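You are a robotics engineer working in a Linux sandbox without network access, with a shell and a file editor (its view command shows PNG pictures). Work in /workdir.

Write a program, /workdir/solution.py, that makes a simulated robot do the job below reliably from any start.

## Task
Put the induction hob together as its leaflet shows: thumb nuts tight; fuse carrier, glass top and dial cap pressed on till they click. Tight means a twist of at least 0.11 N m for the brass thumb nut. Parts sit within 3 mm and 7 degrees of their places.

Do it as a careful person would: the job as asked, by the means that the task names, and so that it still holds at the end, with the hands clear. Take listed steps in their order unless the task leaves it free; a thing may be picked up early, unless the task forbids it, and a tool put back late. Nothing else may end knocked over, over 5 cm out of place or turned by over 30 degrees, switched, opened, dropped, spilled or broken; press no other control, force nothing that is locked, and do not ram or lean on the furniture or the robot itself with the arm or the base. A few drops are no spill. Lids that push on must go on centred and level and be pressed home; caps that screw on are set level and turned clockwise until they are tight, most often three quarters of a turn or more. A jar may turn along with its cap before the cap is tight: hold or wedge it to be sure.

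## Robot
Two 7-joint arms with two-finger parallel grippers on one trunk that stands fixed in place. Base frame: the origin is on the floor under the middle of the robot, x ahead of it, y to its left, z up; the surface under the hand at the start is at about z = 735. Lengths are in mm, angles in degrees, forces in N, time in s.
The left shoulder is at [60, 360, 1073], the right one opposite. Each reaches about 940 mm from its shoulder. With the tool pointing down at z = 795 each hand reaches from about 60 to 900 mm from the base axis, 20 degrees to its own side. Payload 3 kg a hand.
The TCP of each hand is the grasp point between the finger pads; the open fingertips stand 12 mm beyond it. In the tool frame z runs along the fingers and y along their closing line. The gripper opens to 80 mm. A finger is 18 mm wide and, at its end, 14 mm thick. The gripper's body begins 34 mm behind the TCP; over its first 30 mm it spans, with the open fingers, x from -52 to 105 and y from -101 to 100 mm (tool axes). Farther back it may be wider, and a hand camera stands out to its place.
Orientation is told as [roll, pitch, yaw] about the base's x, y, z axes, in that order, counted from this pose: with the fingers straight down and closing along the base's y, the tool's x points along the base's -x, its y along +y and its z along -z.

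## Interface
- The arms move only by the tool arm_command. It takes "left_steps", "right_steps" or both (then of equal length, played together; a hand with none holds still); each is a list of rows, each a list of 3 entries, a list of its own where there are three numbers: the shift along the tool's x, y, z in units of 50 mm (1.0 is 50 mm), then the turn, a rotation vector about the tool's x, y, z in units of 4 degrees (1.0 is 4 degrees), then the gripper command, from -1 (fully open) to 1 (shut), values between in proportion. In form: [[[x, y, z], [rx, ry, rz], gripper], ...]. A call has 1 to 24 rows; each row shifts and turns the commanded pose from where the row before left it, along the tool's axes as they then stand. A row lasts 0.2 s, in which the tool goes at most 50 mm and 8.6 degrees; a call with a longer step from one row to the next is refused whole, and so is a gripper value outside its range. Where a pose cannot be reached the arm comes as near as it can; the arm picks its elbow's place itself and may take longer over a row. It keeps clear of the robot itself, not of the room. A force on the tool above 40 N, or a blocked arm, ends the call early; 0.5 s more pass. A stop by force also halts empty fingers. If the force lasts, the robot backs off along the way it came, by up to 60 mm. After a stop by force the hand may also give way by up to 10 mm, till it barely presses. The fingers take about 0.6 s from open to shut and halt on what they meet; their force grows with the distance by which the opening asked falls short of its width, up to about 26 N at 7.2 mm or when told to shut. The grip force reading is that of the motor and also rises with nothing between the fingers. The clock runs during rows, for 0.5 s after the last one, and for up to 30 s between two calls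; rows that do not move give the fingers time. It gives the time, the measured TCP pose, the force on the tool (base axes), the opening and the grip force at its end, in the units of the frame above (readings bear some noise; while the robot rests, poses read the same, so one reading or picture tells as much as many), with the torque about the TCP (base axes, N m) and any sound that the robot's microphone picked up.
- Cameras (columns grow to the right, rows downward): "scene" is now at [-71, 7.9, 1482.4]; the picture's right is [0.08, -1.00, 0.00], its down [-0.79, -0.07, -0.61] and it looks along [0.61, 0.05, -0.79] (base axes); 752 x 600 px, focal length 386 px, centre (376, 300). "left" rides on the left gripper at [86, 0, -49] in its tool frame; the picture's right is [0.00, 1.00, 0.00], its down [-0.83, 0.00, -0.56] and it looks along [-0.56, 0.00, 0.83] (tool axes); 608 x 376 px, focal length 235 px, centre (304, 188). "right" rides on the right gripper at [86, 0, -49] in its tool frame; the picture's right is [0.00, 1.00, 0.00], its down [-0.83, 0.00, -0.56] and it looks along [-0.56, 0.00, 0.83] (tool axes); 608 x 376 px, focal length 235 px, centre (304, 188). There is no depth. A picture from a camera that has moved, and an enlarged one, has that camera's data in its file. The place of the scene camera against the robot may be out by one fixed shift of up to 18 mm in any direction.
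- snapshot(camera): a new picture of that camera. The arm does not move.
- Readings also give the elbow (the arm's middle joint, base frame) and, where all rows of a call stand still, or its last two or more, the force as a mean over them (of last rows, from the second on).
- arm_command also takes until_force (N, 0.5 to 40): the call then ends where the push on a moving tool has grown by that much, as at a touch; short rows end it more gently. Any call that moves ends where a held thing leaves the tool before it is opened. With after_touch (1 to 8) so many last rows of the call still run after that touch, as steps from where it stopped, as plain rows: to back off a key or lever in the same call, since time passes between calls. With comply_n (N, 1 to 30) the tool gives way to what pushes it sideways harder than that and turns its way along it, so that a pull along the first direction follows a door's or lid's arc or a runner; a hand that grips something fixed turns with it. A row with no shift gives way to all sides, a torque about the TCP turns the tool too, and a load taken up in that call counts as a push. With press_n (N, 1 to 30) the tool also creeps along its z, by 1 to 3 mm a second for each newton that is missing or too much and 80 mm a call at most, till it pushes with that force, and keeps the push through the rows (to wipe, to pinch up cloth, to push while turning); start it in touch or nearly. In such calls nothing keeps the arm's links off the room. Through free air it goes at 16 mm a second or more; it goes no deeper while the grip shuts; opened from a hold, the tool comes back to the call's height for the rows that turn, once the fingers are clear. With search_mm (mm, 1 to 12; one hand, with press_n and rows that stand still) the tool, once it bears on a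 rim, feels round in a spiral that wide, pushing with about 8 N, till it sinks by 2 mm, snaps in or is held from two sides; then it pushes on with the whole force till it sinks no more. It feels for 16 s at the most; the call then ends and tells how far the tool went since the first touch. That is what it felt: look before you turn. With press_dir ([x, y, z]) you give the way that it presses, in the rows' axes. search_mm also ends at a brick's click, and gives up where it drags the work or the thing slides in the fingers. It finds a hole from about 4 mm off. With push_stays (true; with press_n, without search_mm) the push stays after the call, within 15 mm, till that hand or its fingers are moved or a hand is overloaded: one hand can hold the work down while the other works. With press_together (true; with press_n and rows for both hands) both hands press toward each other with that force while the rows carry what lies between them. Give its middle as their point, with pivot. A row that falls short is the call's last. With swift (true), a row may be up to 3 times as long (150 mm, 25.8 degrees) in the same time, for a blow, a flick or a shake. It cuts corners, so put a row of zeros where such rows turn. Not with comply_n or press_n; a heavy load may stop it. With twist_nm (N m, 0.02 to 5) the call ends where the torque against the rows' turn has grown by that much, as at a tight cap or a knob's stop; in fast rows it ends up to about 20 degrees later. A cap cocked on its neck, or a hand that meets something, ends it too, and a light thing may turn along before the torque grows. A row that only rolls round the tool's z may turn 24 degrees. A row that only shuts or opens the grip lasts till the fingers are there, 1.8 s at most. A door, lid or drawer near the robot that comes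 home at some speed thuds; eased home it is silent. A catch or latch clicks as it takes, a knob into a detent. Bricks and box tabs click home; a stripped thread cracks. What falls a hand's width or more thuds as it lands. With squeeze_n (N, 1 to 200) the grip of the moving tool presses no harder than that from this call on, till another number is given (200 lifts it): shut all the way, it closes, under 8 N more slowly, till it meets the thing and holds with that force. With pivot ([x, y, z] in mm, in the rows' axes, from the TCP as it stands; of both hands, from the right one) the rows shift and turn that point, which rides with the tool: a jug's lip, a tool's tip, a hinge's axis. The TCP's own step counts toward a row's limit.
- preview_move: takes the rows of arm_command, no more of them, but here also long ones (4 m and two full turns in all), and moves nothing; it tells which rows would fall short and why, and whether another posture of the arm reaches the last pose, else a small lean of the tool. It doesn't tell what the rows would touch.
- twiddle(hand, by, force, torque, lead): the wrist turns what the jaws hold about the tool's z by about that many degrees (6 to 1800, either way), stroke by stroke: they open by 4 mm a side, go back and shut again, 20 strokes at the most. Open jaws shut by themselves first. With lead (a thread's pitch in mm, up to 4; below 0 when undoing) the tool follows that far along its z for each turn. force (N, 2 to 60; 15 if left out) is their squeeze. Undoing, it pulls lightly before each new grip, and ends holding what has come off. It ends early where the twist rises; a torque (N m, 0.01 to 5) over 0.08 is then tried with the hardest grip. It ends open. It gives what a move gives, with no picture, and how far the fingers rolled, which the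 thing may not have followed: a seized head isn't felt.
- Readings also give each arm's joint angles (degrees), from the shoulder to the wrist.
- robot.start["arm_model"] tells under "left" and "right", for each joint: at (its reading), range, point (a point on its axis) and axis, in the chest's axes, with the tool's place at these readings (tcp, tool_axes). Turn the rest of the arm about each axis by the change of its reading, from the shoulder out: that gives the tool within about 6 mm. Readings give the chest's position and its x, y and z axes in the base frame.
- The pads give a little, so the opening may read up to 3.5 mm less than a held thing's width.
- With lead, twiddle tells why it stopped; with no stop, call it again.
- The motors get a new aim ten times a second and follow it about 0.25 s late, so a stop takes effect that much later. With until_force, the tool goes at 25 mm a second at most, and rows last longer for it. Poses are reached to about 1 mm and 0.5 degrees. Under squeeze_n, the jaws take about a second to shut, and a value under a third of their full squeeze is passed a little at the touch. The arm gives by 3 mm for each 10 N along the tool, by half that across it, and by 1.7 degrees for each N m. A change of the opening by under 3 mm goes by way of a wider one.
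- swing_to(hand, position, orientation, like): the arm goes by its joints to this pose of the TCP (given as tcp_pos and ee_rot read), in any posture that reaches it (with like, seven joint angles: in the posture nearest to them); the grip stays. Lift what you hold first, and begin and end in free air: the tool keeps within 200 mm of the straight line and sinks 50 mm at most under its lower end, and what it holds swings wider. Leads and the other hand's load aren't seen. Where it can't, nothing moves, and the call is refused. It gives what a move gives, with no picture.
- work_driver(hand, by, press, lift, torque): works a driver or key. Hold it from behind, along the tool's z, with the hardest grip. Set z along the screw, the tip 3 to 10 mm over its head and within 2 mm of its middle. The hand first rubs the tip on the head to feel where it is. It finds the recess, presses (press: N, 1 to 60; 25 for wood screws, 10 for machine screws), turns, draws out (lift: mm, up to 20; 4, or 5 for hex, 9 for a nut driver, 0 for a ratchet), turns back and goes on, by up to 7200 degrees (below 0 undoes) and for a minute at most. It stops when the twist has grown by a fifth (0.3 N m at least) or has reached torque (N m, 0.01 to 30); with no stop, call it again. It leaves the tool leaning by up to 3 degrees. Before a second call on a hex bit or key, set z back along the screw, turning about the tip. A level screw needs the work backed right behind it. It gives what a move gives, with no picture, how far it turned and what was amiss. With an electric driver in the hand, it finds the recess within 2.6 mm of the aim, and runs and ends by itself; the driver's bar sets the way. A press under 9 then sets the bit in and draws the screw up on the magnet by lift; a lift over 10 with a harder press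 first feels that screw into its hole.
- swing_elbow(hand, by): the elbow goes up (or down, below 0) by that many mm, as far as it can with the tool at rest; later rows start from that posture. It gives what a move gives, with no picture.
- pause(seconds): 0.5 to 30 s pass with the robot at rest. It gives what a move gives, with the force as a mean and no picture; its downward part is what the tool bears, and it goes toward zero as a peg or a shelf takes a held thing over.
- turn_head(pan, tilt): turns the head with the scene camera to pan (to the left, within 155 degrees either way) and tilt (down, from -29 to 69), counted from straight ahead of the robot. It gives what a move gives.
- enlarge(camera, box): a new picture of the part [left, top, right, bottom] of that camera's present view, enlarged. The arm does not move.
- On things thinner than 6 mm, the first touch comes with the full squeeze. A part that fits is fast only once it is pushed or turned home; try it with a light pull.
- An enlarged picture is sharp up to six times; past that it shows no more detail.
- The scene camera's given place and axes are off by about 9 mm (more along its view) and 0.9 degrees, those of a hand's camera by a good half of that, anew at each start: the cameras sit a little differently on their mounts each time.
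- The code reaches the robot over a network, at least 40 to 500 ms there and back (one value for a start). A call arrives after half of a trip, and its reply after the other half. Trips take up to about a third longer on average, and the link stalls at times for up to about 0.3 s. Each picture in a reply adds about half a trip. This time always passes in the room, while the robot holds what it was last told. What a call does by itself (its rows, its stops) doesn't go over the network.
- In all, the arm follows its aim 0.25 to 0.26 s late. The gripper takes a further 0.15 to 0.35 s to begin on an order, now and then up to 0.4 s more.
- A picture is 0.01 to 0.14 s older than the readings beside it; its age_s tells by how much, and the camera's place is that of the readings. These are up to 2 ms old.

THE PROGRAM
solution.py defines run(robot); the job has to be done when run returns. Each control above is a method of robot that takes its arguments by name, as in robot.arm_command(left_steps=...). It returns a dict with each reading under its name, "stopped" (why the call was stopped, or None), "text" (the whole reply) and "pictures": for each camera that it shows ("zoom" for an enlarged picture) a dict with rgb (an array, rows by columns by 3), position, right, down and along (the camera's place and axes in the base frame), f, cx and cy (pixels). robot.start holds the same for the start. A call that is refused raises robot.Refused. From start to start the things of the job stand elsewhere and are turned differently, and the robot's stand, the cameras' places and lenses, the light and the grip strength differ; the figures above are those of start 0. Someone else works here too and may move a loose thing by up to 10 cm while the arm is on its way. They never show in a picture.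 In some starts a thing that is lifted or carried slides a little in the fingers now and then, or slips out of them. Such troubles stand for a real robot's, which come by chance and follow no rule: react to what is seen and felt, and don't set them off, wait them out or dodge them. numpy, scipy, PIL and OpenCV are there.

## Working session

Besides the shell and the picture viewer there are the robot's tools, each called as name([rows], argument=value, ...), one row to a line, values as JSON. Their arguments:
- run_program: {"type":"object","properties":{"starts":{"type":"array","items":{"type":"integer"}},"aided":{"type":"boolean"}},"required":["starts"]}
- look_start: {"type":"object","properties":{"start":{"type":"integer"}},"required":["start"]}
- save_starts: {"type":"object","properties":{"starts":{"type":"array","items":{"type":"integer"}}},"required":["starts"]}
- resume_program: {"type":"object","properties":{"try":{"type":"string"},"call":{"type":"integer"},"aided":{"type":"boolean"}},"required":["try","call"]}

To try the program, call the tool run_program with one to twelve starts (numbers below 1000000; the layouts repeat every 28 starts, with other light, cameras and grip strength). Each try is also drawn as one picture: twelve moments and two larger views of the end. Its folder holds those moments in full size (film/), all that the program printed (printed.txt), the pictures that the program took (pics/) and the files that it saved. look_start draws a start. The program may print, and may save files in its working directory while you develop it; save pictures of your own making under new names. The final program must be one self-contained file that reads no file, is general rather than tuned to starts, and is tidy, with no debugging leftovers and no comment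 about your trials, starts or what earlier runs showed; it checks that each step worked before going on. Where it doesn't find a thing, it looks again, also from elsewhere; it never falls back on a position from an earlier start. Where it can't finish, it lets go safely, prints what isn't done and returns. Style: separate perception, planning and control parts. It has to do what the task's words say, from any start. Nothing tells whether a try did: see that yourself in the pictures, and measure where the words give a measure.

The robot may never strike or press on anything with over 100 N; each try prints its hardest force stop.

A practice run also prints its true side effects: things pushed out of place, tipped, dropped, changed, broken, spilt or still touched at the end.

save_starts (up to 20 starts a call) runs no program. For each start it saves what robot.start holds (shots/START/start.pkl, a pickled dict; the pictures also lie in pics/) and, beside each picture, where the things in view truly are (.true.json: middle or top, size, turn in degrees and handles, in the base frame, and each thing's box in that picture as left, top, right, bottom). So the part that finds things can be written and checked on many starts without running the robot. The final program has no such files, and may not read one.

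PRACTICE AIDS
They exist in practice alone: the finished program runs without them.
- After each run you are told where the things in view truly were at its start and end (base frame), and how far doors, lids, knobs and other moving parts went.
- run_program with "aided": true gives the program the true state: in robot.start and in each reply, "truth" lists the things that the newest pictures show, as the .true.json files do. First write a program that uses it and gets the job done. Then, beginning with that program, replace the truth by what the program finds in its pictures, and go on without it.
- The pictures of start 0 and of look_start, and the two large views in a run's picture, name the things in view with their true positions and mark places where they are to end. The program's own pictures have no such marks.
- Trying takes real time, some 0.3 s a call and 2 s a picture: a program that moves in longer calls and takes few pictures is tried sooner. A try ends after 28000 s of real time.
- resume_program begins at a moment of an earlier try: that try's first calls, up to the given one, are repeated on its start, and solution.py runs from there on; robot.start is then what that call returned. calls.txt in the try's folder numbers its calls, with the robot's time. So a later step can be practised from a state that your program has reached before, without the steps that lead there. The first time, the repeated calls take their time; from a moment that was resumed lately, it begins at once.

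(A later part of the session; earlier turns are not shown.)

```bash
cd /workdir; cat src/z_job.py src/c_parts.py
```

```text
# ======================================================================================
# The job, in the leaflet's order
# ======================================================================================

class Job:
    """The base is filled while it stands on the glass, where both hands reach it; then it goes back on the table."""
    SHIFT = 62.0  # how far the glass can be moved along its rest
    NEAR = 300.0  # parts this near to its middle may be freed by that
    TRIES = 6

    def __init__(self, crew):
        self.crew, self.scene = crew, crew.scene
        self.finder = Finder(crew)
        self.handler, self.pair = Handler(crew, self.finder), Pair(crew, self.finder)
        self.base, self.glass, self.rest = map(self.scene.first, ("base", "glass", "rest"))
        self.parts = {}  # the part of each seat that has been begun
        self.fastened, self.checked = set(), set()  # the seats that have clicked or come tight; those found right
        self.shifts, self.cleared = [0.0, self.SHIFT, -self.SHIFT], False

    def undone(self):
        return [seat for seat in LEAFLET if seat not in self.checked or self.parts[seat] not in self.scene.parents]

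    def next_step(self):
        """The step that is due, with its arguments; None when all is done."""
        seat = next(iter(self.undone()), None)
        on_table = self.base.pose[2, 3] < self.scene.table.z + 10 and not self.handler.holder(self.base)
        on_glass = not on_table and not self.handler.holder(self.base)
        if seat is None:
            return None
        if not self.cleared:
            return self.clear_round_glass,
        if seat is LEAFLET[0] and not on_glass:
            return self.raise_base,
        if seat.kind == "glass":
            return (self.close, seat) if on_table else (self.lower_base,)
        return self.mount, seat

    def run(self):
        """Does step after step; after trouble it backs off, sets things right and does the step that is then due."""
        troubles, lost, troubled = collections.Counter(), [], False
        while step := self.next_step():
            try:
                if troubled:
                    self.back_off()
                    troubled = False
                elif lost:
                    self.empty_hands()
                    self.finder.find_again(lost[-1].body, lost[-1].near)
                    lost.pop()
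                else:
                    step[0](*step[1:])
            except Trouble as trouble:
                troubles[step], troubled = troubles[step] + 1, True
                if troubles[step] == self.TRIES:
                    raise
                lost += [trouble] * isinstance(trouble, Lost)
                for reach in self.crew.reaches if isinstance(trouble, NoWay) else ():
                    reach.barred.clear()

    def back_off(self):
        if self.pair.grips:
            self.pair.abandon()
        for hand in self.crew.hands:
            if hand.tool[2, 3] < self.scene.table.z + 180:
                hand.rise(50, 10)

    def empty_hands(self):
        for hand in self.crew.hands:
            if hand.load:
                self.handler.put_aside(hand.load)

    def stack(self, shift):
        """The glass, that far along its rest, and the base on top of it."""
        home = raised(self.rest.pose, SHAPES["rest"].high[2])
        return [Body("glass", home @ pose_of((shift, 0, 0))), Body("base", raised(home, SHAPES["glass"].high[2]))]

    def working_shift(self):
        """Where the glass is to lie while it bears the base, so that the base can afterwards be set down beside it."""
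        def cost(shift):
            glass, base = self.stack(shift)
            relief = Relief(self.scene.table, [glass, *self.scene.without(self.glass, self.base, *self.scene.loose())])
            return plan_stand(self.crew.reaches, base.pose, glass.pose, relief)[0] + 7 * bool(shift)

        return min((0.0, self.SHIFT), key=cost)

    def working_relief(self, body, *others):
        """The relief as it will be with the base on the glass, where it may wander a little, without that body."""
        glass, base = self.stack(self.working_shift)
        bases = [Body("base", shifted(base.pose, 14 * heading(angle))) for angle in range(0, 360, 60)]
        return Relief(self.scene.table, [*self.scene.without(body, self.glass, self.base), glass, *bases, *others])

    def crowded(self, within=np.inf):
        """The parts, within that distance of the rest, that the hands could hardly take once the base is on the glass."""
        near = [body for body in self.scene.loose() if distance(body.pose, self.rest.pose) < within]
        return [body for body in near if not can_take(holds_of(self.crew.reaches, body.kind, 28), body.pose, self.working_relief(body))]

    def clear_away(self, body):
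        """Moves a part to a place where the glass and the base will not be in the way."""
        swept = [self.stack(shift)[0] for shift in (self.SHIFT, -self.SHIFT) if self.shifts]
        self.handler.make_room(body)
        self.handler.put_aside(body, later=self.working_relief(body, Body("base", self.base.pose), *swept))

    def clear_crowded(self, within=np.inf):
        for body in self.crowded(within):
            with contextlib.suppress(NoWay):
                self.clear_away(body)

    def shift_glass(self, shift):
        crew, scene = self.crew, self.scene
        if abs(apply(inverse(self.rest.pose), self.glass.pose[:3, 3])[0] - shift) < 12:
            return
        goal = glass_on_rest(self.rest.pose, shift, Relief(scene.table, [self.base]))
        for body in scene.loose():
            if overlap(body, Body("glass", raised(goal, -1))) > 0:
                self.clear_away(body)
        self.pair.lay(self.glass, goal)

    def clear_round_glass(self):
        """Gets the parts out from under the glass, which is shifted to uncover them, from beside it and from far behind it."""
        scene = self.scene
        self.empty_hands()
        while self.shifts and (scene.missing() or self.crowded(self.NEAR)):
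            shift = self.shifts[0]
            self.shift_glass(shift)
            for across, far in ((-80, 210), (80, 210), (0, 210), (-50, 290), (50, 290)) if shift else ():
                if scene.missing() and (far < 250 or len(self.shifts) == 1):
                    spot = apply(self.rest.pose, (-np.sign(shift) * 135, across, 8))
                    scene.bodies += self.finder.inspect(spot, scene.missing(), scene.bodies, far, 65)
            self.clear_crowded(self.NEAR)
            self.shifts.pop(0)
        self.shift_glass(self.working_shift)
        self.shifts.clear()
        self.clear_crowded()
        self.cleared = True

    def raise_base(self):
        goals = [self.glass.pose @ pose_of((-self.working_shift, 0, SHAPES["glass"].high[2]))]
        self.handler.set_down(*self.handler.fetch(self.base, goals))

    def part_for(self, seat):
        if seat not in self.parts:
            free = [body for body in self.scene.loose(seat.kind) if body not in self.parts.values()]
            if not free:
                self.finder.search(self.finder.overview())
                raise Trouble(f"the {seat.kind} has not been found")
            self.parts[seat] = free[0]
        return self.parts[seat]

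    def mount(self, seat):
        """Puts one part on, fastens it and checks it."""
        handler, body, hand = self.handler, self.part_for(seat), None
        if not handler.holder(body):
            self.empty_hands()
        self.checked.discard(seat)
        self.crew.link.sounds.clear()
        if body not in self.scene.parents:
            self.fastened.discard(seat)
            hand = handler.seat(body, seat)
            if seat.fastening != "thread":
                handler.let_go(hand, 45)
        if seat.fastening and seat not in self.fastened:
            hand = handler.tighten(body, seat, hand) if seat.fastening == "thread" else self.click(body, seat, hand)
            self.fastened.add(seat)
        off, turned = handler.error(body, seat, hand)
        if not seat.fastening and (off > 1.4 or turned > 3):
            off, turned = handler.error(body, seat, handler.press(body, 7, hand))
        if off > 2.4 or turned > 5.5:
            if seat.fastening:
                self.fastened.discard(seat)
            else:
                del self.scene.parents[body]
            raise Trouble(f"the {seat.kind} does not sit right")
        self.scene.move(body, seat.nearest(self.scene.parents[body].pose, body.pose))
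        self.checked.add(seat)

    def click(self, body, seat, hand):
        """Presses a part that has not clicked yet; if it then neither clicks nor sits right, it is to be put on anew."""
        if not self.crew.link.clicked():
            hand = self.handler.press(body, 29, hand)
        if not self.crew.link.clicked() and self.handler.error(body, seat, hand)[0] > 1:
            del self.scene.parents[body]
            raise Trouble(f"the {seat.kind} does not click")
        return hand

    def lower_base(self):
        """Takes the filled base to the table; the cap is moved if it lies in the way."""
        crew, caps = self.crew, self.scene.loose("cap")
        self.empty_hands()
        plans = (plan_stand(crew.reaches, self.base.pose, self.glass.pose, crew.relief(self.base, *gone)) for gone in ([], caps))
        _, goal = min(((cost + 4 * moved, goal) for moved, (cost, goal) in enumerate(plans)), key=lambda plan: plan[0])
        if goal is None:
            raise Trouble("there is no place on the table for the base")
        for cap in caps:
            later = Relief(self.scene.table, [*self.scene.without(cap), Body("glass", raised(goal, 38))])
            if later.room(cap.cloud + 3 * UP) < 6:
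                self.handler.put_aside(cap, later=later)
        self.pair.lay(self.base, goal)

    def close(self, seat):
        """Puts the glass on, and presses it home if it has not gone there."""
        glass, link = self.glass, self.crew.link
        try:
            self.pair.put_on(glass, seat)
        except NoWay:
            self.lower_base()
            raise
        off = distance(glass.pose, self.base.pose @ seat.pose)
        if off < 8 and (off > 2.5 or not link.clicked()):
            self.handler.press(glass, 29)
        if not link.clicked():
            raise Trouble("the glass does not click")
        glass.pose = flat_pose(*glass.pose[:2, 3], (self.base.pose @ seat.pose)[2, 3], yaw_of(glass.pose))
        self.scene.parents[glass], self.parts[seat] = self.base, glass
        self.checked.add(seat)


def run(robot):
    crew, job = Crew(robot), None
    try:
        Survey(crew).run()
        job = Job(crew)
        job.run()
    except Trouble as trouble:
        print(f"Gave up: {trouble}. Not done:", ", ".join(seat.kind for seat in (job.undone() if job else LEAFLET)))
        if job:
            with contextlib.suppress(Trouble):
                job.back_off()
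                job.empty_hands()
    for hand in crew.hands:
        with contextlib.suppress(Trouble):
            crew.park(hand)


@dataclass(frozen=True)
class Handle:
    """Where a thing can be gripped: the middle, the heights of the fingertips and of its top, and its width."""
    x: float
    y: float
    tips: float
    top: float
    width: float
    closing: float = None  # bearing of the closing line; None where it is round
    short: float = 0.0  # how far above its seat the thing has to be let go


HANDLES = {
    "base": [Handle(*(np.array([45, -35]) + 46.7 * heading(a)[:2]), 8.2, 19, 2.6, a) for a in (142, 132, 152, 122, 162)],
    "guide": [Handle(0, 7, 10, 27, 4, 90), Handle(0, 7, 10, 27, 72, 0), Handle(0, 7, 16, 27, 4, 90),
              Handle(-29, 7, 10, 27, 4, 90), Handle(29, 7, 10, 27, 4, 90)],
    "rotor": [Handle(0, 0, 9.3, 16, 30)],
    "bracket": [Handle(0, 0, 2, 12, 34, 90), Handle(0, 0, 5.2, 12, 34)],
    "main board": [Handle(-13, -13.75, 10.5, 23.2, 17.5, 90)],
    "fuse": [Handle(0, 0, 9, 19, 30, 0), Handle(0, 0, 9, 19, 12, 90), Handle(0, 0, 14.4, 19, 30, 0)],
    "sink": [Handle(0, 0, 22, 28, 34, 90, 3.0), Handle(0, 0, 12, 28, 56, 0), Handle(0, 0, 12, 28, 34, 90)],
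    "grille": [Handle(0, 0, 8, 24, 3.8, 0), Handle(0, 0, 15, 24, 3.8, 0), Handle(0, -14, 8, 24, 3.8, 0), Handle(0, 14, 8, 24, 3.8, 0)],
    "inlet": [Handle(0, 0, 5, 20, 23, 90), Handle(0, -6, 5, 20, 33.2, 0), Handle(0, 0, 14.4, 20, 23, 90),
              Handle(0, -3.5, 14.4, 20, 33.2, 0)],
    "coil": [Handle(0, 0, 9.3, 17, 34)],
    "sensor": [Handle(0, 0, 10, 16.4, 22)],
    "nut": [Handle(0, 0, 2.5, 12, 18, None, 3.0)],
    "key board": [Handle(0, -8, 3.5, 13, 16, 0)],
    "display": [Handle(0, 0, 8, 18, 19.6, 0), Handle(0, 0, 14.4, 18, 37.6, 90, 3.5), Handle(0, 0, 14.4, 18, 19.6, 0)],
    "glass": [Handle(0, 0, 31, 31, 0)],
    "cap": [Handle(0, 0, 4, 16.2, 32.4)]}


@dataclass(frozen=True, eq=False)
class Seat:
    """A part's place on its parent."""
    kind: str
    parent: str
    pose: np.ndarray
    entry: float  # the height above that place at which the two first meet
    fastening: str = None  # "click" or "thread"

    @property
    def lean(self):
        """How far the tool may lean while it puts the part on."""
        return 10 if self.kind == "coil" else {"thread": 0, "click": 19}.get(self.fastening, 28)

    def poses(self, parent_pose):
        """All the poses in which the part sits right."""
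        period = SYMMETRY.get(self.kind, 360)
        angles = (0,) if period == 360 else (0, 180) if period == 180 else range(0, 360, 30)
        return [parent_pose @ self.pose @ flat_pose(0, 0, 0, angle) for angle in angles]

    def nearest(self, parent_pose, pose):
        """Of the poses in which the part sits right, the one nearest to the given pose."""
        place, period = parent_pose @ self.pose, SYMMETRY.get(self.kind, 360)
        yaw = yaw_of(inverse(place) @ pose)
        return place @ flat_pose(0, 0, 0, yaw if period < 90 else yaw - wrap(yaw, period))


LEAFLET = [Seat("guide", "base", pose_of((-68, 7.7, 7)), 9.5),
           Seat("rotor", "base", pose_of((45, -35, 8.5)), 13.5),
           Seat("bracket", "base", pose_of((45, -35, 25.5)), 8),
           Seat("main board", "base", pose_of((-50, 63, 12)), 7.3),
           Seat("fuse", "main board", pose_of((-40, 22, 2)), 7, "click"),
           Seat("sink", "main board", pose_of((36, -12, -4)), 6),
           Seat("grille", "base", pose_of((-144.5, -55.2, 12)), 32),
           Seat("inlet", "base", pose_of((70, 100.1, 15.6)), 28.4),
           Seat("coil", "base", pose_of((*COIL_AT, 38)), 14),
           Seat("sensor", "coil", pose_of((0, 0, 8)), 9),
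           *(Seat("nut", "base", pose_of((*stud, 42)), 10, "thread") for stud in STUDS),
           Seat("key board", "base", pose_of((121, 0, 44)), 8),
           Seat("display", "key board", pose_of((0, 30, -3.8)), 5.8),
           Seat("glass", "base", pose_of((0, 0, 37.3)), 16, "click"),
           Seat("cap", "glass", pose_of((121, -42, 31.1)), 10, "click")]
TIGHT = 0.11  # N m


def attitudes(kind):
    """The ways in which a part may stand; those on a row of pegs may also lean to either side."""
    axis, angle = {"sink": ("x", 20), "display": ("y", 31)}.get(kind, (None, 0))
    return [np.eye(3)] + ([turn(axis, angle)] if axis else [])


def attitude_of(up):
    """The least rotation that makes this direction of a thing point up."""
    axis = np.cross(up, UP)
    return from_rotvec((unit(axis) if axis.any() else heading(0)) * np.arctan2(np.linalg.norm(axis), up[2]))


def twins(kind, up):
    """The directions of a part that look like this one when they point up."""
    return [up, up * (-1, -1, 1)] if kind in SYMMETRY else [up]


@functools.lru_cache(maxsize=None)
def balanced(kind):
    """The corners of a part, counted from the middle of its bulk."""
    shape = SHAPES[kind]
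    grid = np.stack(np.meshgrid(*map(spaced, shape.low, shape.high, [1.5] * 3)), -1).reshape(-1, 3)
    return np.vstack([solid.corners for solid in shape.bulk]) - grid[shape.gap(grid) < 0.4].mean(0)


def steadiness(kind, up, way):
    """How far a part at rest may be leant that way, and still fall back."""
    heights = balanced(kind) @ unit(up)
    foot = balanced(kind)[heights < heights.min() + 0.3]
    return float(np.degrees(np.arctan2((foot @ way).max(), -heights.min())))


@functools.lru_cache(maxsize=None)
def tumbles(kind):
    """All attitudes in which a part can come to rest after a fall; round ones lie with their x axis level."""
    found = attitudes(kind)
    for plane in ConvexHull(balanced(kind)).equations:
        up = -plane[:3].round(3)
        if min(steadiness(kind, up, heading(angle) @ attitude_of(up)) for angle in range(0, 360, 15)) > 5:
            if SYMMETRY.get(kind, 360) < 90:
                up = np.array([0, np.hypot(*up[:2]), up[2]])
            same = twins(kind, up) + (twins(kind, -up) if kind in ("nut", "grille") else [])
            if all(other[2] @ twin < 0.97 for other in found for twin in same):
                found.append(attitude_of(up))
    return found


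def resting_ups(kind):
    """Each direction of a part that can point up while it lies at rest."""
    return sorted({tuple(twin.round(2)) for attitude in tumbles(kind) for twin in twins(kind, attitude[2])})


def nearest_up(kind, pose):
    return max(resting_ups(kind), key=lambda up: pose[2, :3] @ up)


def tipped(pose):
    return tilt_of(pose) > 40


def fallen(kind, pose):
    """Whether a thing would not come to stand upright if it were set on the table as it is."""
    return tipped(pose) and nearest_up(kind, pose)[2] < 0.75


def lookalikes(kind):
    """The changes of pose after which a part looks much the same."""
    if kind == "sink":
        return [pose_of((pitch, 0, 0)) for pitch in (-7.7, 7.7)]
    return [flat_pose(0, 0, 0, angle) for angle in {"inlet": [180], "guide": [180], "coil": range(60, 360, 60)}.get(kind, [])]
```

```bash
cd /workdir; cat src/k_hand.py src/l_look.py
```

```text
# ======================================================================================
# Control: one hand's moves, grips and pictures
# ======================================================================================

class Trouble(Exception):
    """A step did not go as planned."""


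class NoWay(Trouble):
    """No move could be planned."""


class Lost(Trouble):
    """A thing is not where it was thought to be; it is to be looked for near a pose."""

    def __init__(self, body, near=None):
        super().__init__(f"the {body.kind} is not where it was")
        self.body, self.near = body, apply(body.pose if near is None else near, body.shape.centre)


class Link:
    """Passes calls to the robot, and keeps its newest readings and the sounds that it heard."""

    def __init__(self, robot):
        self.robot, self.readings, self.sounds = robot, robot.start, []

    def call(self, name, **arguments):
        try:
            reply = getattr(self.robot, name)(**arguments)
        except self.robot.Refused as refusal:
            raise Trouble(f"{name} was refused: {refusal}") from refusal
        if "left_tcp_pos" in reply:
            self.readings = reply
        self.sounds += [line for line in reply["text"].splitlines() if line.startswith("heard")]
        return reply

    def clicked(self):
        return any("click" in sound or "snap" in sound for sound in self.sounds)


def fell_short(reply):
    return "out of reach" in reply["text"]


def halted(reply):
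    return bool(reply["stopped"]) or "leant on" in reply["text"]


class Hand:
    def __init__(self, link, side):
        self.link, self.side = link, side
        start = link.robot.start
        self.reach = Reach(side, start["arm_model"][side], start["chest position"])
        self.mount, self.biases = Mount(), []  # how far the tool's reading lies from where each picture puts the tool
        self.asked = 80.0
        self.load = self.grip = self.hold = None  # the body held, the grip on it, and its pose in the tool's frame
        self.sees_load = False

    def reading(self, name):
        return np.array(self.link.readings[f"{self.side}_{name}"], float)

    @property
    def tool(self):
        rotation = Rotation.from_euler("xyz", self.reading("ee_rot"), degrees=True).as_matrix()
        return pose_of(self.reading("tcp_pos"), rotation @ TOOL_DOWN)

    @property
    def wound(self):
        """Whether the upper arm has twisted round into a posture from which little can be reached."""
        return abs(self.reading("joint angles")[2]) > 90

    @property
    def opening(self):
        return float(self.reading("gripper_width"))

    def height_over(self, goal):
        """How far the load is above a pose."""
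        return (self.tool @ self.hold - goal)[2, 3]

    def spans(self, width):
        """Whether the shut fingers have something of that width between them."""
        return max(0.6, width - 4.5) < self.opening < width + 3

    def row(self, shift=(0, 0, 0), rotvec=(0, 0, 0)):
        return [[float(v) / 50 for v in shift], [float(np.degrees(v)) / 4 for v in rotvec], 1 - self.asked / 40]

    def rows(self, path, step=48.0, count=1):
        """Rows that lead from the present pose through the path; count is the least number for each leg."""
        rows, last = [], self.tool
        for goal in path:
            pieces = max(distance(last, goal) / step, angle_between(last, goal) / min(8.4, step / 2))
            pieces, start = max(count, int(np.ceil(pieces))), last
            for share in np.arange(1, pieces + 1) / pieces:
                pose = blend(start, goal, share)
                change = inverse(last) @ pose
                rows.append(self.row(change[:3, 3], to_rotvec(change[:3, :3])))
                last = pose
        return rows

    def play(self, rows, **options):
        """Plays the rows, up to the first call that ends early, and gives the last reply."""
        for first in range(0, len(rows), 24):
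            reply = self.link.call("arm_command", **{f"{self.side}_steps": rows[first:first + 24]}, **options)
            self.check_load()
            if halted(reply) or fell_short(reply):
                break
        return reply

    def check_load(self):
        if self.load and (self.opening < max(0.6, self.grip.handle.width / 4) or self.reading("grasp_force") < 2):
            body, self.load = self.load, None
            raise Lost(body, self.tool @ self.hold)

    def fail(self, goal, why):
        """Gives a goal up; it is not planned for again, unless an empty arm only has to be unwound."""
        if self.load or not self.wound:
            self.reach.barred.append(goal)
        raise Trouble(f"the {self.side} hand {why}")

    def move(self, *path, step=48.0):
        """Moves through free air."""
        reply = self.play(self.rows(path, step))
        if halted(reply) or (fell_short(reply) and distance(self.tool, path[-1]) > 2):
            self.fail(path[-1], "does not get to its goal")

    def feel(self, goal, step, force):
        """Moves till it meets that force; whether it did."""
        reply = self.play(self.rows([goal], step), until_force=force)
        if "leant on" in reply["text"] or (fell_short(reply) and distance(self.tool, goal) > 2):
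            self.fail(goal, "does not get to its goal")
        return bool(reply["stopped"])

    def push(self, force, **options):
        """Presses straight down with that force."""
        down = self.tool[:3, :3].T @ -UP
        return self.play([self.row()] * 6, press_n=force, press_dir=down.tolist(), **options)

    def jaws(self, opening, **options):
        self.asked = float(np.clip(opening, 0, 80))
        self.play([self.row()], **options)

    def descend(self, goal, fine=0.3):
        """Comes down on the goal in steps, each of which corrects the last, and ends in line with it."""
        for height in (9, 3, 1.2, 0.5, 0):
            aim = raised(goal, height)
            if self.tool[2, 3] > aim[2, 3] or height == 0:
                here = raised(self.tool, aim[2, 3] - self.tool[2, 3])
                self.move(blend(here, aim, 0.7 if distance(here, aim) < 1 else 1.0), step=20)
                if height < 2 and np.linalg.norm((self.tool - goal)[:2, 3]) < fine and angle_between(self.tool, goal) < fine:
                    return

    def rise(self, height, step=48.0):
        """Goes straight up, as far as the arm can."""
        self.play(self.rows([raised(self.tool, height)], step))

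    def travel(self, goal, relief, points=None, level=False):
        """Goes to the goal over everything in between; points are those of the load, in the tool's frame."""
        own = [hand_points(round(opening))[::2] for opening in (self.opening, self.asked)]
        points = np.vstack(own if points is None else [*own, points])
        route = plan_route(self.reach, self.tool, self.reading("joint angles"), goal, points, relief, level)
        if route is None or (level and not route[2]):
            self.fail(goal, "finds no way to its goal")
        path, posture, smooth = route
        step, over = 30.0 if self.load else 48.0, path[max(0, len(path) - 2)]
        if halted(self.play(self.rows(path[:-1] or path if smooth else path[:1], step))):
            self.fail(goal, "was stopped on its way")
        if distance(self.tool, over) > 12 or angle_between(self.tool, over) > 4:
            self.reach.barred.append(goal)
            if level:
                raise Trouble(f"the {self.side} arm can't keep its load level")
            self.swing(over, posture, relief)
            self.reach.barred.pop()
        if distance(self.tool, goal) > 4 or angle_between(self.tool, goal) > 2:
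            self.move(goal, step=step)

    def swing(self, goal, posture, relief):
        """Goes by the joints, high above the table, where rows can't follow."""
        high = relief.table.z + 370
        over = raised(goal, max(0.0, high - goal[2, 3]))
        self.rise(max(0.0, high - self.tool[2, 3]))
        angles = Rotation.from_matrix(over[:3, :3] @ TOOL_DOWN).as_euler("xyz", degrees=True)
        self.link.call("swing_to", hand=self.side, position=over[:3, 3].tolist(), orientation=angles.tolist(),
                       like=(self.reach.solve(over) or posture).joints.tolist())
        self.check_load()

    def picture(self, data):
        picture, back = Picture(data, self.mount), inverse(CAMERA_IN_TOOL)
        self.biases.append((self.tool - picture.stated @ back)[:3, 3])
        picture.stated = shifted(picture.stated, np.median(self.biases, axis=0))
        picture.screens = [Body("hand", picture.stated @ back, hand_shape(round(self.opening)))]
        return picture

    def snapshot(self):
        return self.picture(self.link.call("snapshot", camera=self.side)["pictures"][self.side])

    def enlarge(self, whole, points, most=5.0):
        """An enlarged picture of the part of the whole view that holds the points."""
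        size = np.array(whole.rgb.shape[1::-1])
        pixels = np.clip(whole.project(points), 0, size)
        extent = np.ceil(size * np.clip(((np.ptp(pixels, axis=0) + 4) / size).max(), 1 / most, 1))
        corner = np.clip(np.round((pixels.min(0) + pixels.max(0) - extent) / 2), 0, size - extent)
        box_ = [int(v) for v in (*corner, *(corner + extent))]
        return self.picture(self.link.call("enlarge", camera=self.side, box=box_)["pictures"]["zoom"])

    def pictures(self, points, margin=8.0):
        """The whole view and, if the points take up little of it, an enlarged picture of them."""
        whole = self.snapshot()
        points = np.vstack([points + margin * heading(angle) for angle in range(0, 360, 90)])
        extent = np.ptp(np.clip(whole.project(points), 0, whole.rgb.shape[1::-1]), axis=0)
        small = 0 < (extent / whole.rgb.shape[1::-1]).max() < 0.7
        return [whole, self.enlarge(whole, points)] if small else [whole]


# ======================================================================================
# Control: looking with the hands' cameras
# ======================================================================================

class Crew:
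    """The two hands and what they know. One hand works at a time, while the other waits aside."""
    TABLE_HEIGHT, TALLEST = 735.0, 280.0

    def __init__(self, robot):
        self.link = Link(robot)
        self.hands = [Hand(self.link, side) for side in ("left", "right")]
        self.reaches = [hand.reach for hand in self.hands]
        self.scene = Scene(find_table([Picture(robot.start["pictures"]["scene"], Mount())], self.TABLE_HEIGHT))
        self.scene.bodies += [Body("column", pose_of(reach.shoulder - 360 * UP)) for reach in self.reaches]
        self.surveyed = False
        self._relief = None, None

    def relief(self, *without):
        bodies = self.scene.without(*without, *(hand.load for hand in self.hands if hand.load))
        state = [self.surveyed, self.scene.table, *(np.round(b.pose[:3] * (100, 100, 100, 2)).tobytes() for b in bodies)]
        if state != self._relief[0]:
            self._relief = state, Relief(self.scene.table, bodies, 0 if self.surveyed else self.TALLEST)
        return self._relief[1]

    def park(self, hand):
        sign = hand.reach.sign
        aside = hand.reach.from_polar((550, -12 * sign, self.TABLE_HEIGHT + 600, 0, 0, 33 * sign))
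        if distance(hand.tool, aside) > 40:
            hand.asked = 80.0
            hand.travel(aside, self.relief())
        if hand.wound:
            with contextlib.suppress(Trouble):
                hand.swing(aside, hand.reach.solve(aside), self.relief())

    def use(self, reach):
        """The hand of that arm, once the other one is out of its way."""
        for hand in self.hands:
            if hand.reach is not reach:
                self.park(hand)
        hand = self.hands[self.reaches.index(reach)]
        if hand.wound and not hand.load:
            self.park(hand)
        return hand

    def view(self, point, far, hands=None, **options):
        """Brings the hand that can do it best to look at a point; None if neither can."""
        for _ in range(3):
            plans = [(plan_view(hand.reach, point, far, self.relief(), hand.tool, **options), hand) for hand in hands or self.hands]
            plans = [(plan.cost + hand.reach.span(point) / 400, plan.tool, hand) for plan, hand in plans if plan]
            if not plans:
                break
            _, tool, hand = min(plans, key=lambda plan: plan[0])
            self.use(hand.reach).asked = 80.0
            try:
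                hand.travel(tool, self.relief())
                return hand
            except Trouble:
                hand.reach.barred.append(tool)
        return None


class Finder:
    """Looks for the things that are missing or have been moved."""

    def __init__(self, crew):
        self.crew, self.scene = crew, crew.scene

    def overview(self, **options):
        """Pictures of the whole table from high above."""
        crew, points, pictures = self.crew, [], []
        for point in self.scene.table.grid(330):
            reach = min(crew.reaches, key=lambda arm: arm.span(point))
            point = point - max(0.0, reach.span(point) - 800) * unit((point - reach.shoulder) * (1, 1, 0))
            if all(np.linalg.norm(point - other) > 130 for _, other in points):
                points.append((crew.reaches.index(reach), point))
        for side, point in sorted(points, key=lambda item: (item[0], item[1][0])):
            hand = crew.view(point, 400, [crew.hands[side]], **options)
            if hand:
                pictures.append(hand.snapshot())
        return pictures

    def search(self, pictures):
        """Adds the missing parts that the pictures show, with a close look at the small and the doubtful ones."""
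        scene = self.scene
        evidences = [Evidence(picture, scene.table) for picture in pictures]
        merits = recognise(scene.missing(), evidences, scene.bodies, scene.floor, least=0.2)
        sure = [body for body in merits if merits[body] > 0.55 and body.shape.radius > 38]
        scene.bodies += sure
        spots = [body.centre for body in merits if body not in sure]
        spots += [apply(body.pose, (x, 0, 16)) for body in scene.bodies if body.kind == "rack" for x in (0, -55, 55)]
        inspected = []
        for spot in (spots + odd_spots(evidences, scene.table, scene.bodies))[:22]:
            if scene.missing() and not scene.explains(spot) and all(np.linalg.norm(spot - other) > 25 for other in inspected):
                inspected.append(spot)
                scene.bodies += self.inspect(spot, scene.missing(), scene.bodies)

    def inspect(self, spot, kinds, known, far=190, about=60, sought=None, again=True):
        """The things of these kinds that a close look at a spot shows, with their merits.

        One at the picture's edge gets a look of its own. A thing that is sought after it was lost may lie in any way.
        """
        hand = self.crew.view(spot, far)
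        if hand is None:
            return {}
        picture, floor = hand.pictures(spot[None], about)[-1], functools.partial(self.scene.floor, body=sought)
        ways = tumbles if sought and sought.shape.radius < 80 else attitudes
        found = recognise(kinds, [Evidence(picture, self.scene.table)], known, floor, ways, 0.35)
        whole = {body: found[body] for body in found if picture.shows(body.cloud).mean() > (0.9 if again else 0.6)}
        for body in found:
            if again and body not in whole:
                others = self.inspect(body.centre, [body.kind], [*known, *whole], far, about, sought, False)
                whole |= {b: others[b] for b in others if np.linalg.norm(b.centre - body.centre) < body.shape.radius + 10}
        return whole

    def inspect_all_round(self, spot, body, kind, known, about):
        """Looks at a spot from four sides for a part that may lie on others, then closer at what it finds: {body: merit}."""
        radius, evidences = SHAPES[kind].radius, []
        for angle in range(45, 360, 90):
            hand = self.crew.view(spot + 60 * heading(angle), 190 + radius + about / 4)
            if hand:
                evidences.append(Evidence(hand.pictures(spot[None], about)[-1], self.scene.table))
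        found = recognise_propped(kind, evidences, known, functools.partial(self.scene.floor, body=body))
        best = max(found, key=found.get, default=None)
        if best and found[best] > 0.15 and about > radius + 40:
            found |= self.inspect_all_round(best.centre, body, kind, known, radius + 25)
        return found

    def confirm(self, body, pictures):
        """Fits a thing at rest anew, before it is touched."""
        scene = self.scene
        if tipped(body.pose) and scene.refit(body, pictures, LYING, least=0.75):
            return
        if not scene.refit(body, pictures, scene.belief(body), (6, 3, 1.5, 0.7, 0.4), 0.58, scene.variants(body)):
            raise Lost(body)
        if scene.ground(body):
            scene.refit(body, pictures, NUDGED)

    def follow(self, carrier, pictures):
        """Fits the base, or the glass on it, anew if the pictures show it; it may have been nudged."""
        scene, before = self.scene, carrier.pose
        borne, pose = scene.trial(carrier, before, pictures, NUDGED)
        if borne > 0.7 and distance(pose, before) < 0.8:
            scene.move(carrier, pose)
        elif borne:
            starts = [shifted(before, 12 * heading(angle)) for angle in range(0, 360, 90) if borne < 0.6]
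            if not (scene.refit(carrier, pictures, NUDGED, (10, 5, 2.5, 1.2, 0.5), max(borne - 0.02, 0.58), starts)
                    or scene.refit(carrier, pictures, ROCKED, (4, 2, 1, 0.5), max(borne + 0.1, 0.62))):
                if borne < 0.52:
                    raise Lost(scene.first("base"))
                scene.move(carrier, pose)

    def find_again(self, body, near):
        """Looks for a thing, with all that rides on it, in ever wider circles; the longer it looks, the less it asks."""
        scene, kind = self.scene, body.kind
        scene.parents.pop(body, None)
        under = [scene.first("glass")] if kind == "base" and scene.floor(near, body) > scene.table.z + 40 else []
        known, radius = scene.without(body, *under), body.shape.radius
        if len(scene.family(body)) > 1:
            kind, SHAPES["assembly"] = "assembly", scene.whole(body)

        def looks():
            middle, far = np.array([*near[:2], scene.floor(near, body) + 10]), 300 if radius > 100 else 210
            yield self.inspect(middle, [kind], known, far + 35, 200, body)
            yield self.inspect_all_round(middle, body, kind, known, 180) if radius < 150 else {}
            yield from (self.inspect(middle + 85 * heading(a), [kind], known, far, 110, body) for a in range(45, 360, 90))
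            evidences = [Evidence(picture, scene.table) for picture in self.overview()]
            likely = recognise([kind], evidences, known, functools.partial(scene.floor, body=body), least=0.2)
            spots = [other.centre for other in likely] + odd_spots(evidences, scene.table, known)
            yield from (self.inspect(spot, [kind], known, 190 + radius, 60 + radius, body) for spot in spots[:10])
            for spot in [scene.first("base").centre, *spots[:3]] if radius < 150 else ():
                yield self.inspect_all_round(spot, body, kind, known, 170)

        merits = {}
        for count, found in enumerate(looks()):
            merits |= found
            best = max(merits, key=merits.get, default=None)
            if best and merits[best] > (0.56 if count == 0 else max(0.35, 0.5 - 0.015 * count)):
                scene.move(body, best.pose)
                scene.ground(body)
                return
        raise Trouble(f"the {body.kind} is not to be found")


class Survey:
    """Finds the table and everything on it, and calibrates the hands' cameras on the way."""

    def __init__(self, crew):
        self.crew, self.pictures = crew, []

    def run(self):
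        crew, scene = self.crew, self.crew.scene
        for hand in crew.hands:
            picture = hand.snapshot()
            calibrate_on_fingers(hand.enlarge(picture, picture.screens[0].cloud))
        self.pictures = Finder(crew).overview(lowest=scene.table.z + crew.TALLEST + 45)
        scene.table = find_table(self.pictures, scene.table.z, scene.table)
        evidences = [Evidence(picture, scene.table) for picture in self.pictures]
        for kind, height in (("glass", SHAPES["rest"].high[2]), ("base", 0)):
            found = recognise([kind], evidences, scene.bodies, lambda _: scene.table.z + height, least=0.15)
            if not found:
                raise Trouble(f"the {kind} is not to be seen")
            scene.bodies += found
        for evidence in evidences:
            evidence.explain(scene.bodies)
        leaflet = find_leaflet(evidences, scene.table)
        if leaflet:
            fit({leaflet: LYING}, self.pictures, scene.bodies, (6, 3, 1.5))
            scene.bodies.append(leaflet)
        crew.surveyed = True
        self.calibrate()
        scene.bodies.append(Body("rest", raised(scene.first("glass").pose, -SHAPES["rest"].high[2])))
        scene.bodies += recognise(["coil", "main board", "key board", "rack"], evidences, scene.bodies, scene.floor)
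        Finder(crew).search(self.pictures[:len(evidences)])

    def calibrate(self):
        """Each hand looks at the glass from several sides; that fixes its camera's mount and the table's height."""
        crew, scene = self.crew, self.crew.scene
        glass, base = scene.first("glass"), scene.first("base")
        for hand in crew.hands:
            for facing, far, along, slant in ((90, 290, 0, 14), (0, 200, 60, 0), (0, 270, 0, 42), (-90, 290, -60, 28), (-150, 220, 0, 0)):
                if crew.view(apply(glass.pose, (along, 0, 30)), far, [hand], facing=-hand.reach.sign * facing, slant=slant):
                    self.pictures.append(hand.snapshot())
        calibrate_on_glass(glass, base, self.pictures, scene.bodies, [hand.mount for hand in crew.hands])
        scene.table.pose[2, 3] = glass.pose[2, 3] - SHAPES["rest"].high[2]
```

```bash
cd /workdir; cat dev/drops.py; for r in 024 025 026 027 028 029; do echo == $r; python3 dev/drops.py $r 2>&1 | cut -c1-220; done
```

```text
import json,re,sys,glob,numpy as np
for f in sorted(glob.glob(f'/workdir/runs/{sys.argv[1]}_start*/log.txt')):
    R={}
    for l in open(f.replace('log.txt','replies.jsonl')):
        try: name,k,r=json.loads(l)
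        except: break
        R[r['n']]=(name,k,r)
    g=None
    for l in open(f):
        m=re.match(r'\[(\d+) (\d+)s\] grasp (.*) (left|right) lean (\d+)',l)
        if m: g=m
        m=re.match(r'\[(\d+) (\d+)s.*TROUBLE the ([a-z ]+) is not.*check_load',l)
        if m:
            n=int(m[1]); name,k,r=R[n]; s=g[4]; p=next(R[i][2] for i in range(n-1,0,-1) if i in R and s+'_tcp_pos' in R[i][2])
            shut=next((R[i][2] for i in range(int(g[1]),n) if i in R and R[i][0]=='arm_command' and R[i][1].get(s+'_steps',[[0,0,0]])[0][2]==1),None)
            print(f.split('/')[-2][4:],n,m[3],'lean',g[5],'t since grip',round(r['clock']-shut['clock'],1),'rows',len(k.get(s+'_steps',[])),'from',np.round(p[s+'_tcp_pos']),'to',np.round(r[s+'_tcp_pos']),np.round(r[s+'_ee_rot']),'w',p[s+'_gripper_width'],'gf',p[s+'_grasp_force'],(r['stopped'] or '')[:60],[x for x in r['text'].split('\n') if 'heard' in x])
== 024
start35 196 base lean 0 t since grip 7.8 rows 18 from [673. 349. 770.] to [632. 270. 833.] [  0.  -0. -79.] w 2.4 gf 37.6 stopped in row 8 (left hand): the held thing left the tool;  []
start35 564 coil lean 19 t since grip 7.5 rows 24 from [862. 194. 772.] to [684. 134. 886.] [  0. -19. -15.] w 33.2 gf 38.1 stopped in row 15 (left hand): the held thing left the tool; ['heard: thud']
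start37 613 coil lean 0 t since grip 5.2 rows 24 from [ 841. -274.  769.] to [ 762. -196.  879.] [ -0.  -0. 147.] w 33.4 gf 35.9 stopped in row 11 (right hand): the held thing left the tool ['heard: thud']
start39 424 coil lean 0 t since grip 7.4 rows 24 from [751. 281. 771.] to [690. 199. 893.] [  0.  -0. -21.] w 33.2 gf 33.7 stopped in row 16 (left hand): the held thing left the tool; []
start42 467 sink lean 0 t since grip 3.7 rows 24 from [748. 410. 782.] to [741. 386. 889.] [ 0. -0. 19.] w 33.1 gf 21.8 stopped in row 7 (left hand): the held thing left the tool;  []
start42 528 sink lean 0 t since grip 5.2 rows 24 from [748. 417. 781.] to [683. 252. 890.] [  7.   7. -61.] w 33.6 gf 21.9 stopped in row 15 (left hand): the held thing left the tool; ['heard: thud']
start42 667 coil lean 19 t since grip 19.0 rows 19 from [528. 149. 928.] to [707. 304. 873.] [  0. -19.  -4.] w 33.6 gf 21.8 stopped in row 16 (left hand): the held thing left the tool; ['heard: thud']
start44 615 sensor lean 0 t since grip 6.9 rows 17 from [784. -80. 771.] to [560.  57. 888.] [-0.  0. 90.] w 19.2 gf 43.0 stopped in row 17 (right hand): the held thing left the tool []
== 025
start43 582 coil lean 0 t since grip 4.3 rows 24 from [754. 298. 770.] to [733. 262. 880.] [ 0. -0. 30.] w 33.3 gf 43.8 stopped in row 10 (left hand): the held thing left the tool; ['heard: thud']
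start46 727 nut lean 28 t since grip 8.1 rows 4 from [759. 370. 887.] to [760. 364. 808.] [ -1.  30. -61.] w 16.7 gf 42.8 stopped in row 4 (left hand): the force on the tool passed i []
start48 475 coil lean 0 t since grip 7.4 rows 24 from [760. 379. 771.] to [568. 155. 890.] [   0.   -0. -149.] w 33.3 gf 41.7 stopped in row 24 (left hand): the held thing left the tool; []
start48 619 sensor lean 0 t since grip 5.7 rows 11 from [ 794. -150.  769.] to [ 721. -128.  781.] [0. 0. 0.] w 20.6 gf 42.3 stopped in row 7 (right hand): the held thing left the tool; []
start49 201 main board lean 0 t since grip 3.9 rows 14 from [ 644. -146.  771.] to [ 640. -114.  880.] [-0.  0. 45.] w 17.6 gf 33.0 stopped in row 7 (right hand): the held thing left the tool; []
start49 615 key board lean 0 t since grip 3.7 rows 24 from [ 818. -221.  764.] to [ 815. -218.  895.] [  0.  -0. -42.] w 15.1 gf 33.2 stopped in row 7 (right hand): the held thing left the tool; []
start50 713 coil lean 0 t since grip 6.0 rows 23 from [751. 276. 771.] to [629. 133. 887.] [   0.    0. -140.] w 33.4 gf 22.3 stopped in row 17 (left hand): the held thing left the tool; []
start51 490 fuse lean 0 t since grip 5.2 rows 16 from [706. 336. 769.] to [670. 225. 878.] [  0.   0. -22.] w 29.2 gf 31.7 stopped in row 12 (left hand): the held thing left the tool; ['heard: thud']
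start51 666 coil lean 28 t since grip 5.8 rows 21 from [917. 276. 771.] to [804. 317. 796.] [  -2.   19. -124.] w 33.4 gf 31.5 stopped in row 17 (left hand): the held thing left the tool; []
== 026
start50 732 coil lean 38 t since grip 9.9 rows 21 from [828. 222. 844.] to [805. 241. 846.] [-25. -16.  -5.] w 33.6 gf 22.9 stopped in row 8 (left hand): the held thing left the tool;  []
== 027
== 028
start54 366 main board lean 0 t since grip 3.7 rows 16 from [ 654. -136.  772.] to [ 650. -113.  881.] [ 0.  0. 47.] w 17.3 gf 31.9 stopped in row 7 (right hand): the held thing left the tool; []
start54 696 nut lean 0 t since grip 4.2 rows 24 from [ 751. -385.  764.] to [ 756. -300.  822.] [-0.  0.  2.] w 16.9 gf 32.0 stopped in row 8 (right hand): the held thing left the tool; []
start54 710 nut lean 0 t since grip 6.4 rows 23 from [ 753. -368.  763.] to [686.  -2. 864.] [ 0. -0. 54.] w 17.0 gf 32.5 stopped in row 18 (right hand): the held thing left the tool ['heard: thud']
start54 805 key board lean 0 t since grip 3.7 rows 24 from [ 764. -241.  764.] to [ 743. -216.  872.] [ -0.  -0. 145.] w 15.4 gf 32.1 stopped in row 7 (right hand): the held thing left the tool; []
start58 1415 sink lean 0 t since grip 4.7 rows 2 from [ 751. -250.  783.] to [ 751. -251.  783.] [  0.   0. 180.] w 12.5 gf 0.1 stopped in row 1 (right hand): the held thing left the tool; []
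start58 1666 nut lean 0 t since grip 4.3 rows 20 from [ 737. -514.  764.] to [ 711. -493.  863.] [ 0. -0. 30.] w 17.3 gf 25.3 stopped in row 7 (right hand): the held thing left the tool; []
start65 308 guide lean 10 t since grip 4.3 rows 24 from [ 618. -342.  772.] to [ 612. -296.  892.] [-3. -6. 13.] w 3.5 gf 28.3 stopped in row 10 (right hand): the held thing left the tool ['heard: thud']
start65 567 grille lean 19 t since grip 7.0 rows 24 from [ 549. -541.  777.] to [ 640. -255. 1030.] [ -0. -18.  55.] w 2.9 gf 27.6  ['heard: thud']
start65 609 grille lean 60 t since grip 10.8 rows 1 from [ 641. -301.  783.] to [ 642. -303.  781.] [  0. -38.  60.] w 3.9 gf 0.0 stopped in row 1 (right hand): the held thing left the tool; []
start65 936 key board lean 0 t since grip 4.5 rows 24 from [ 368. -483.  764.] to [ 414. -364.  876.] [  0.  -0. 108.] w 15.1 gf 27.7 stopped in row 12 (right hand): the held thing left the tool ['heard: thud']
start71 272 base lean 0 t since grip 4.2 rows 20 from [728. 309. 768.] to [693. 244. 831.] [  0.   0. -82.] w 2.3 gf 39.6 stopped in row 7 (left hand): the held thing left the tool;  []
== 029
start108 332 bracket lean 0 t since grip 6.5 rows 24 from [611. 413. 764.] to [575. 260. 883.] [ 0. -0. 43.] w 32.7 gf 31.4 stopped in row 13 (left hand): the held thing left the tool; ['heard: thud']
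start111 301 main board lean 0 t since grip 5.3 rows 16 from [ 642. -148.  771.] to [ 637. -135.  879.] [ 0.  0. 49.] w 17.6 gf 27.7 stopped in row 7 (right hand): the held thing left the tool; []
start111 631 nut lean 19 t since grip 4.4 rows 24 from [324. 107. 766.] to [366. 103. 885.] [ -0. -18. -51.] w 17.2 gf 28.5 stopped in row 8 (left hand): the held thing left the tool;  []
start86 168 guide lean 0 t since grip 4.9 rows 24 from [ 629. -629.  773.] to [ 631. -582.  915.] [-0.  0. 38.] w 3.4 gf 30.4 stopped in row 10 (right hand): the held thing left the tool ['heard: thud']
start86 247 main board lean 0 t since grip 1.5 rows 4 from [ 474. -568.  757.] to [ 474. -568.  772.] [-0.  0. -8.] w 17.7 gf 30.4  []
start93 233 display lean 10 t since grip 14.7 rows 1 from [ 538. -331.  788.] to [ 539. -331.  788.] [-0. 10. -0.] w 36.9 gf 0.3 stopped in row 1 (right hand): the held thing left the tool; []
start93 484 sink lean 0 t since grip 4.7 rows 13 from [ 513. -252.  777.] to [ 591. -210.  872.] [  1.   0. 108.] w 55.3 gf 39.1 stopped in row 9 (right hand): the held thing left the tool; []
start93 527 sink lean 130 t since grip 18.1 rows 5 from [ 720. -116.  784.] to [ 720. -116.  833.] [  0. -41.  90.] w 39.6 gf 0.3  []
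start93 764 nut lean 0 t since grip 4.7 rows 11 from [696.  79. 764.] to [655.  22. 856.] [  0.   0. -99.] w 16.7 gf 38.4 stopped in row 8 (left hand): the held thing left the tool;  []
```

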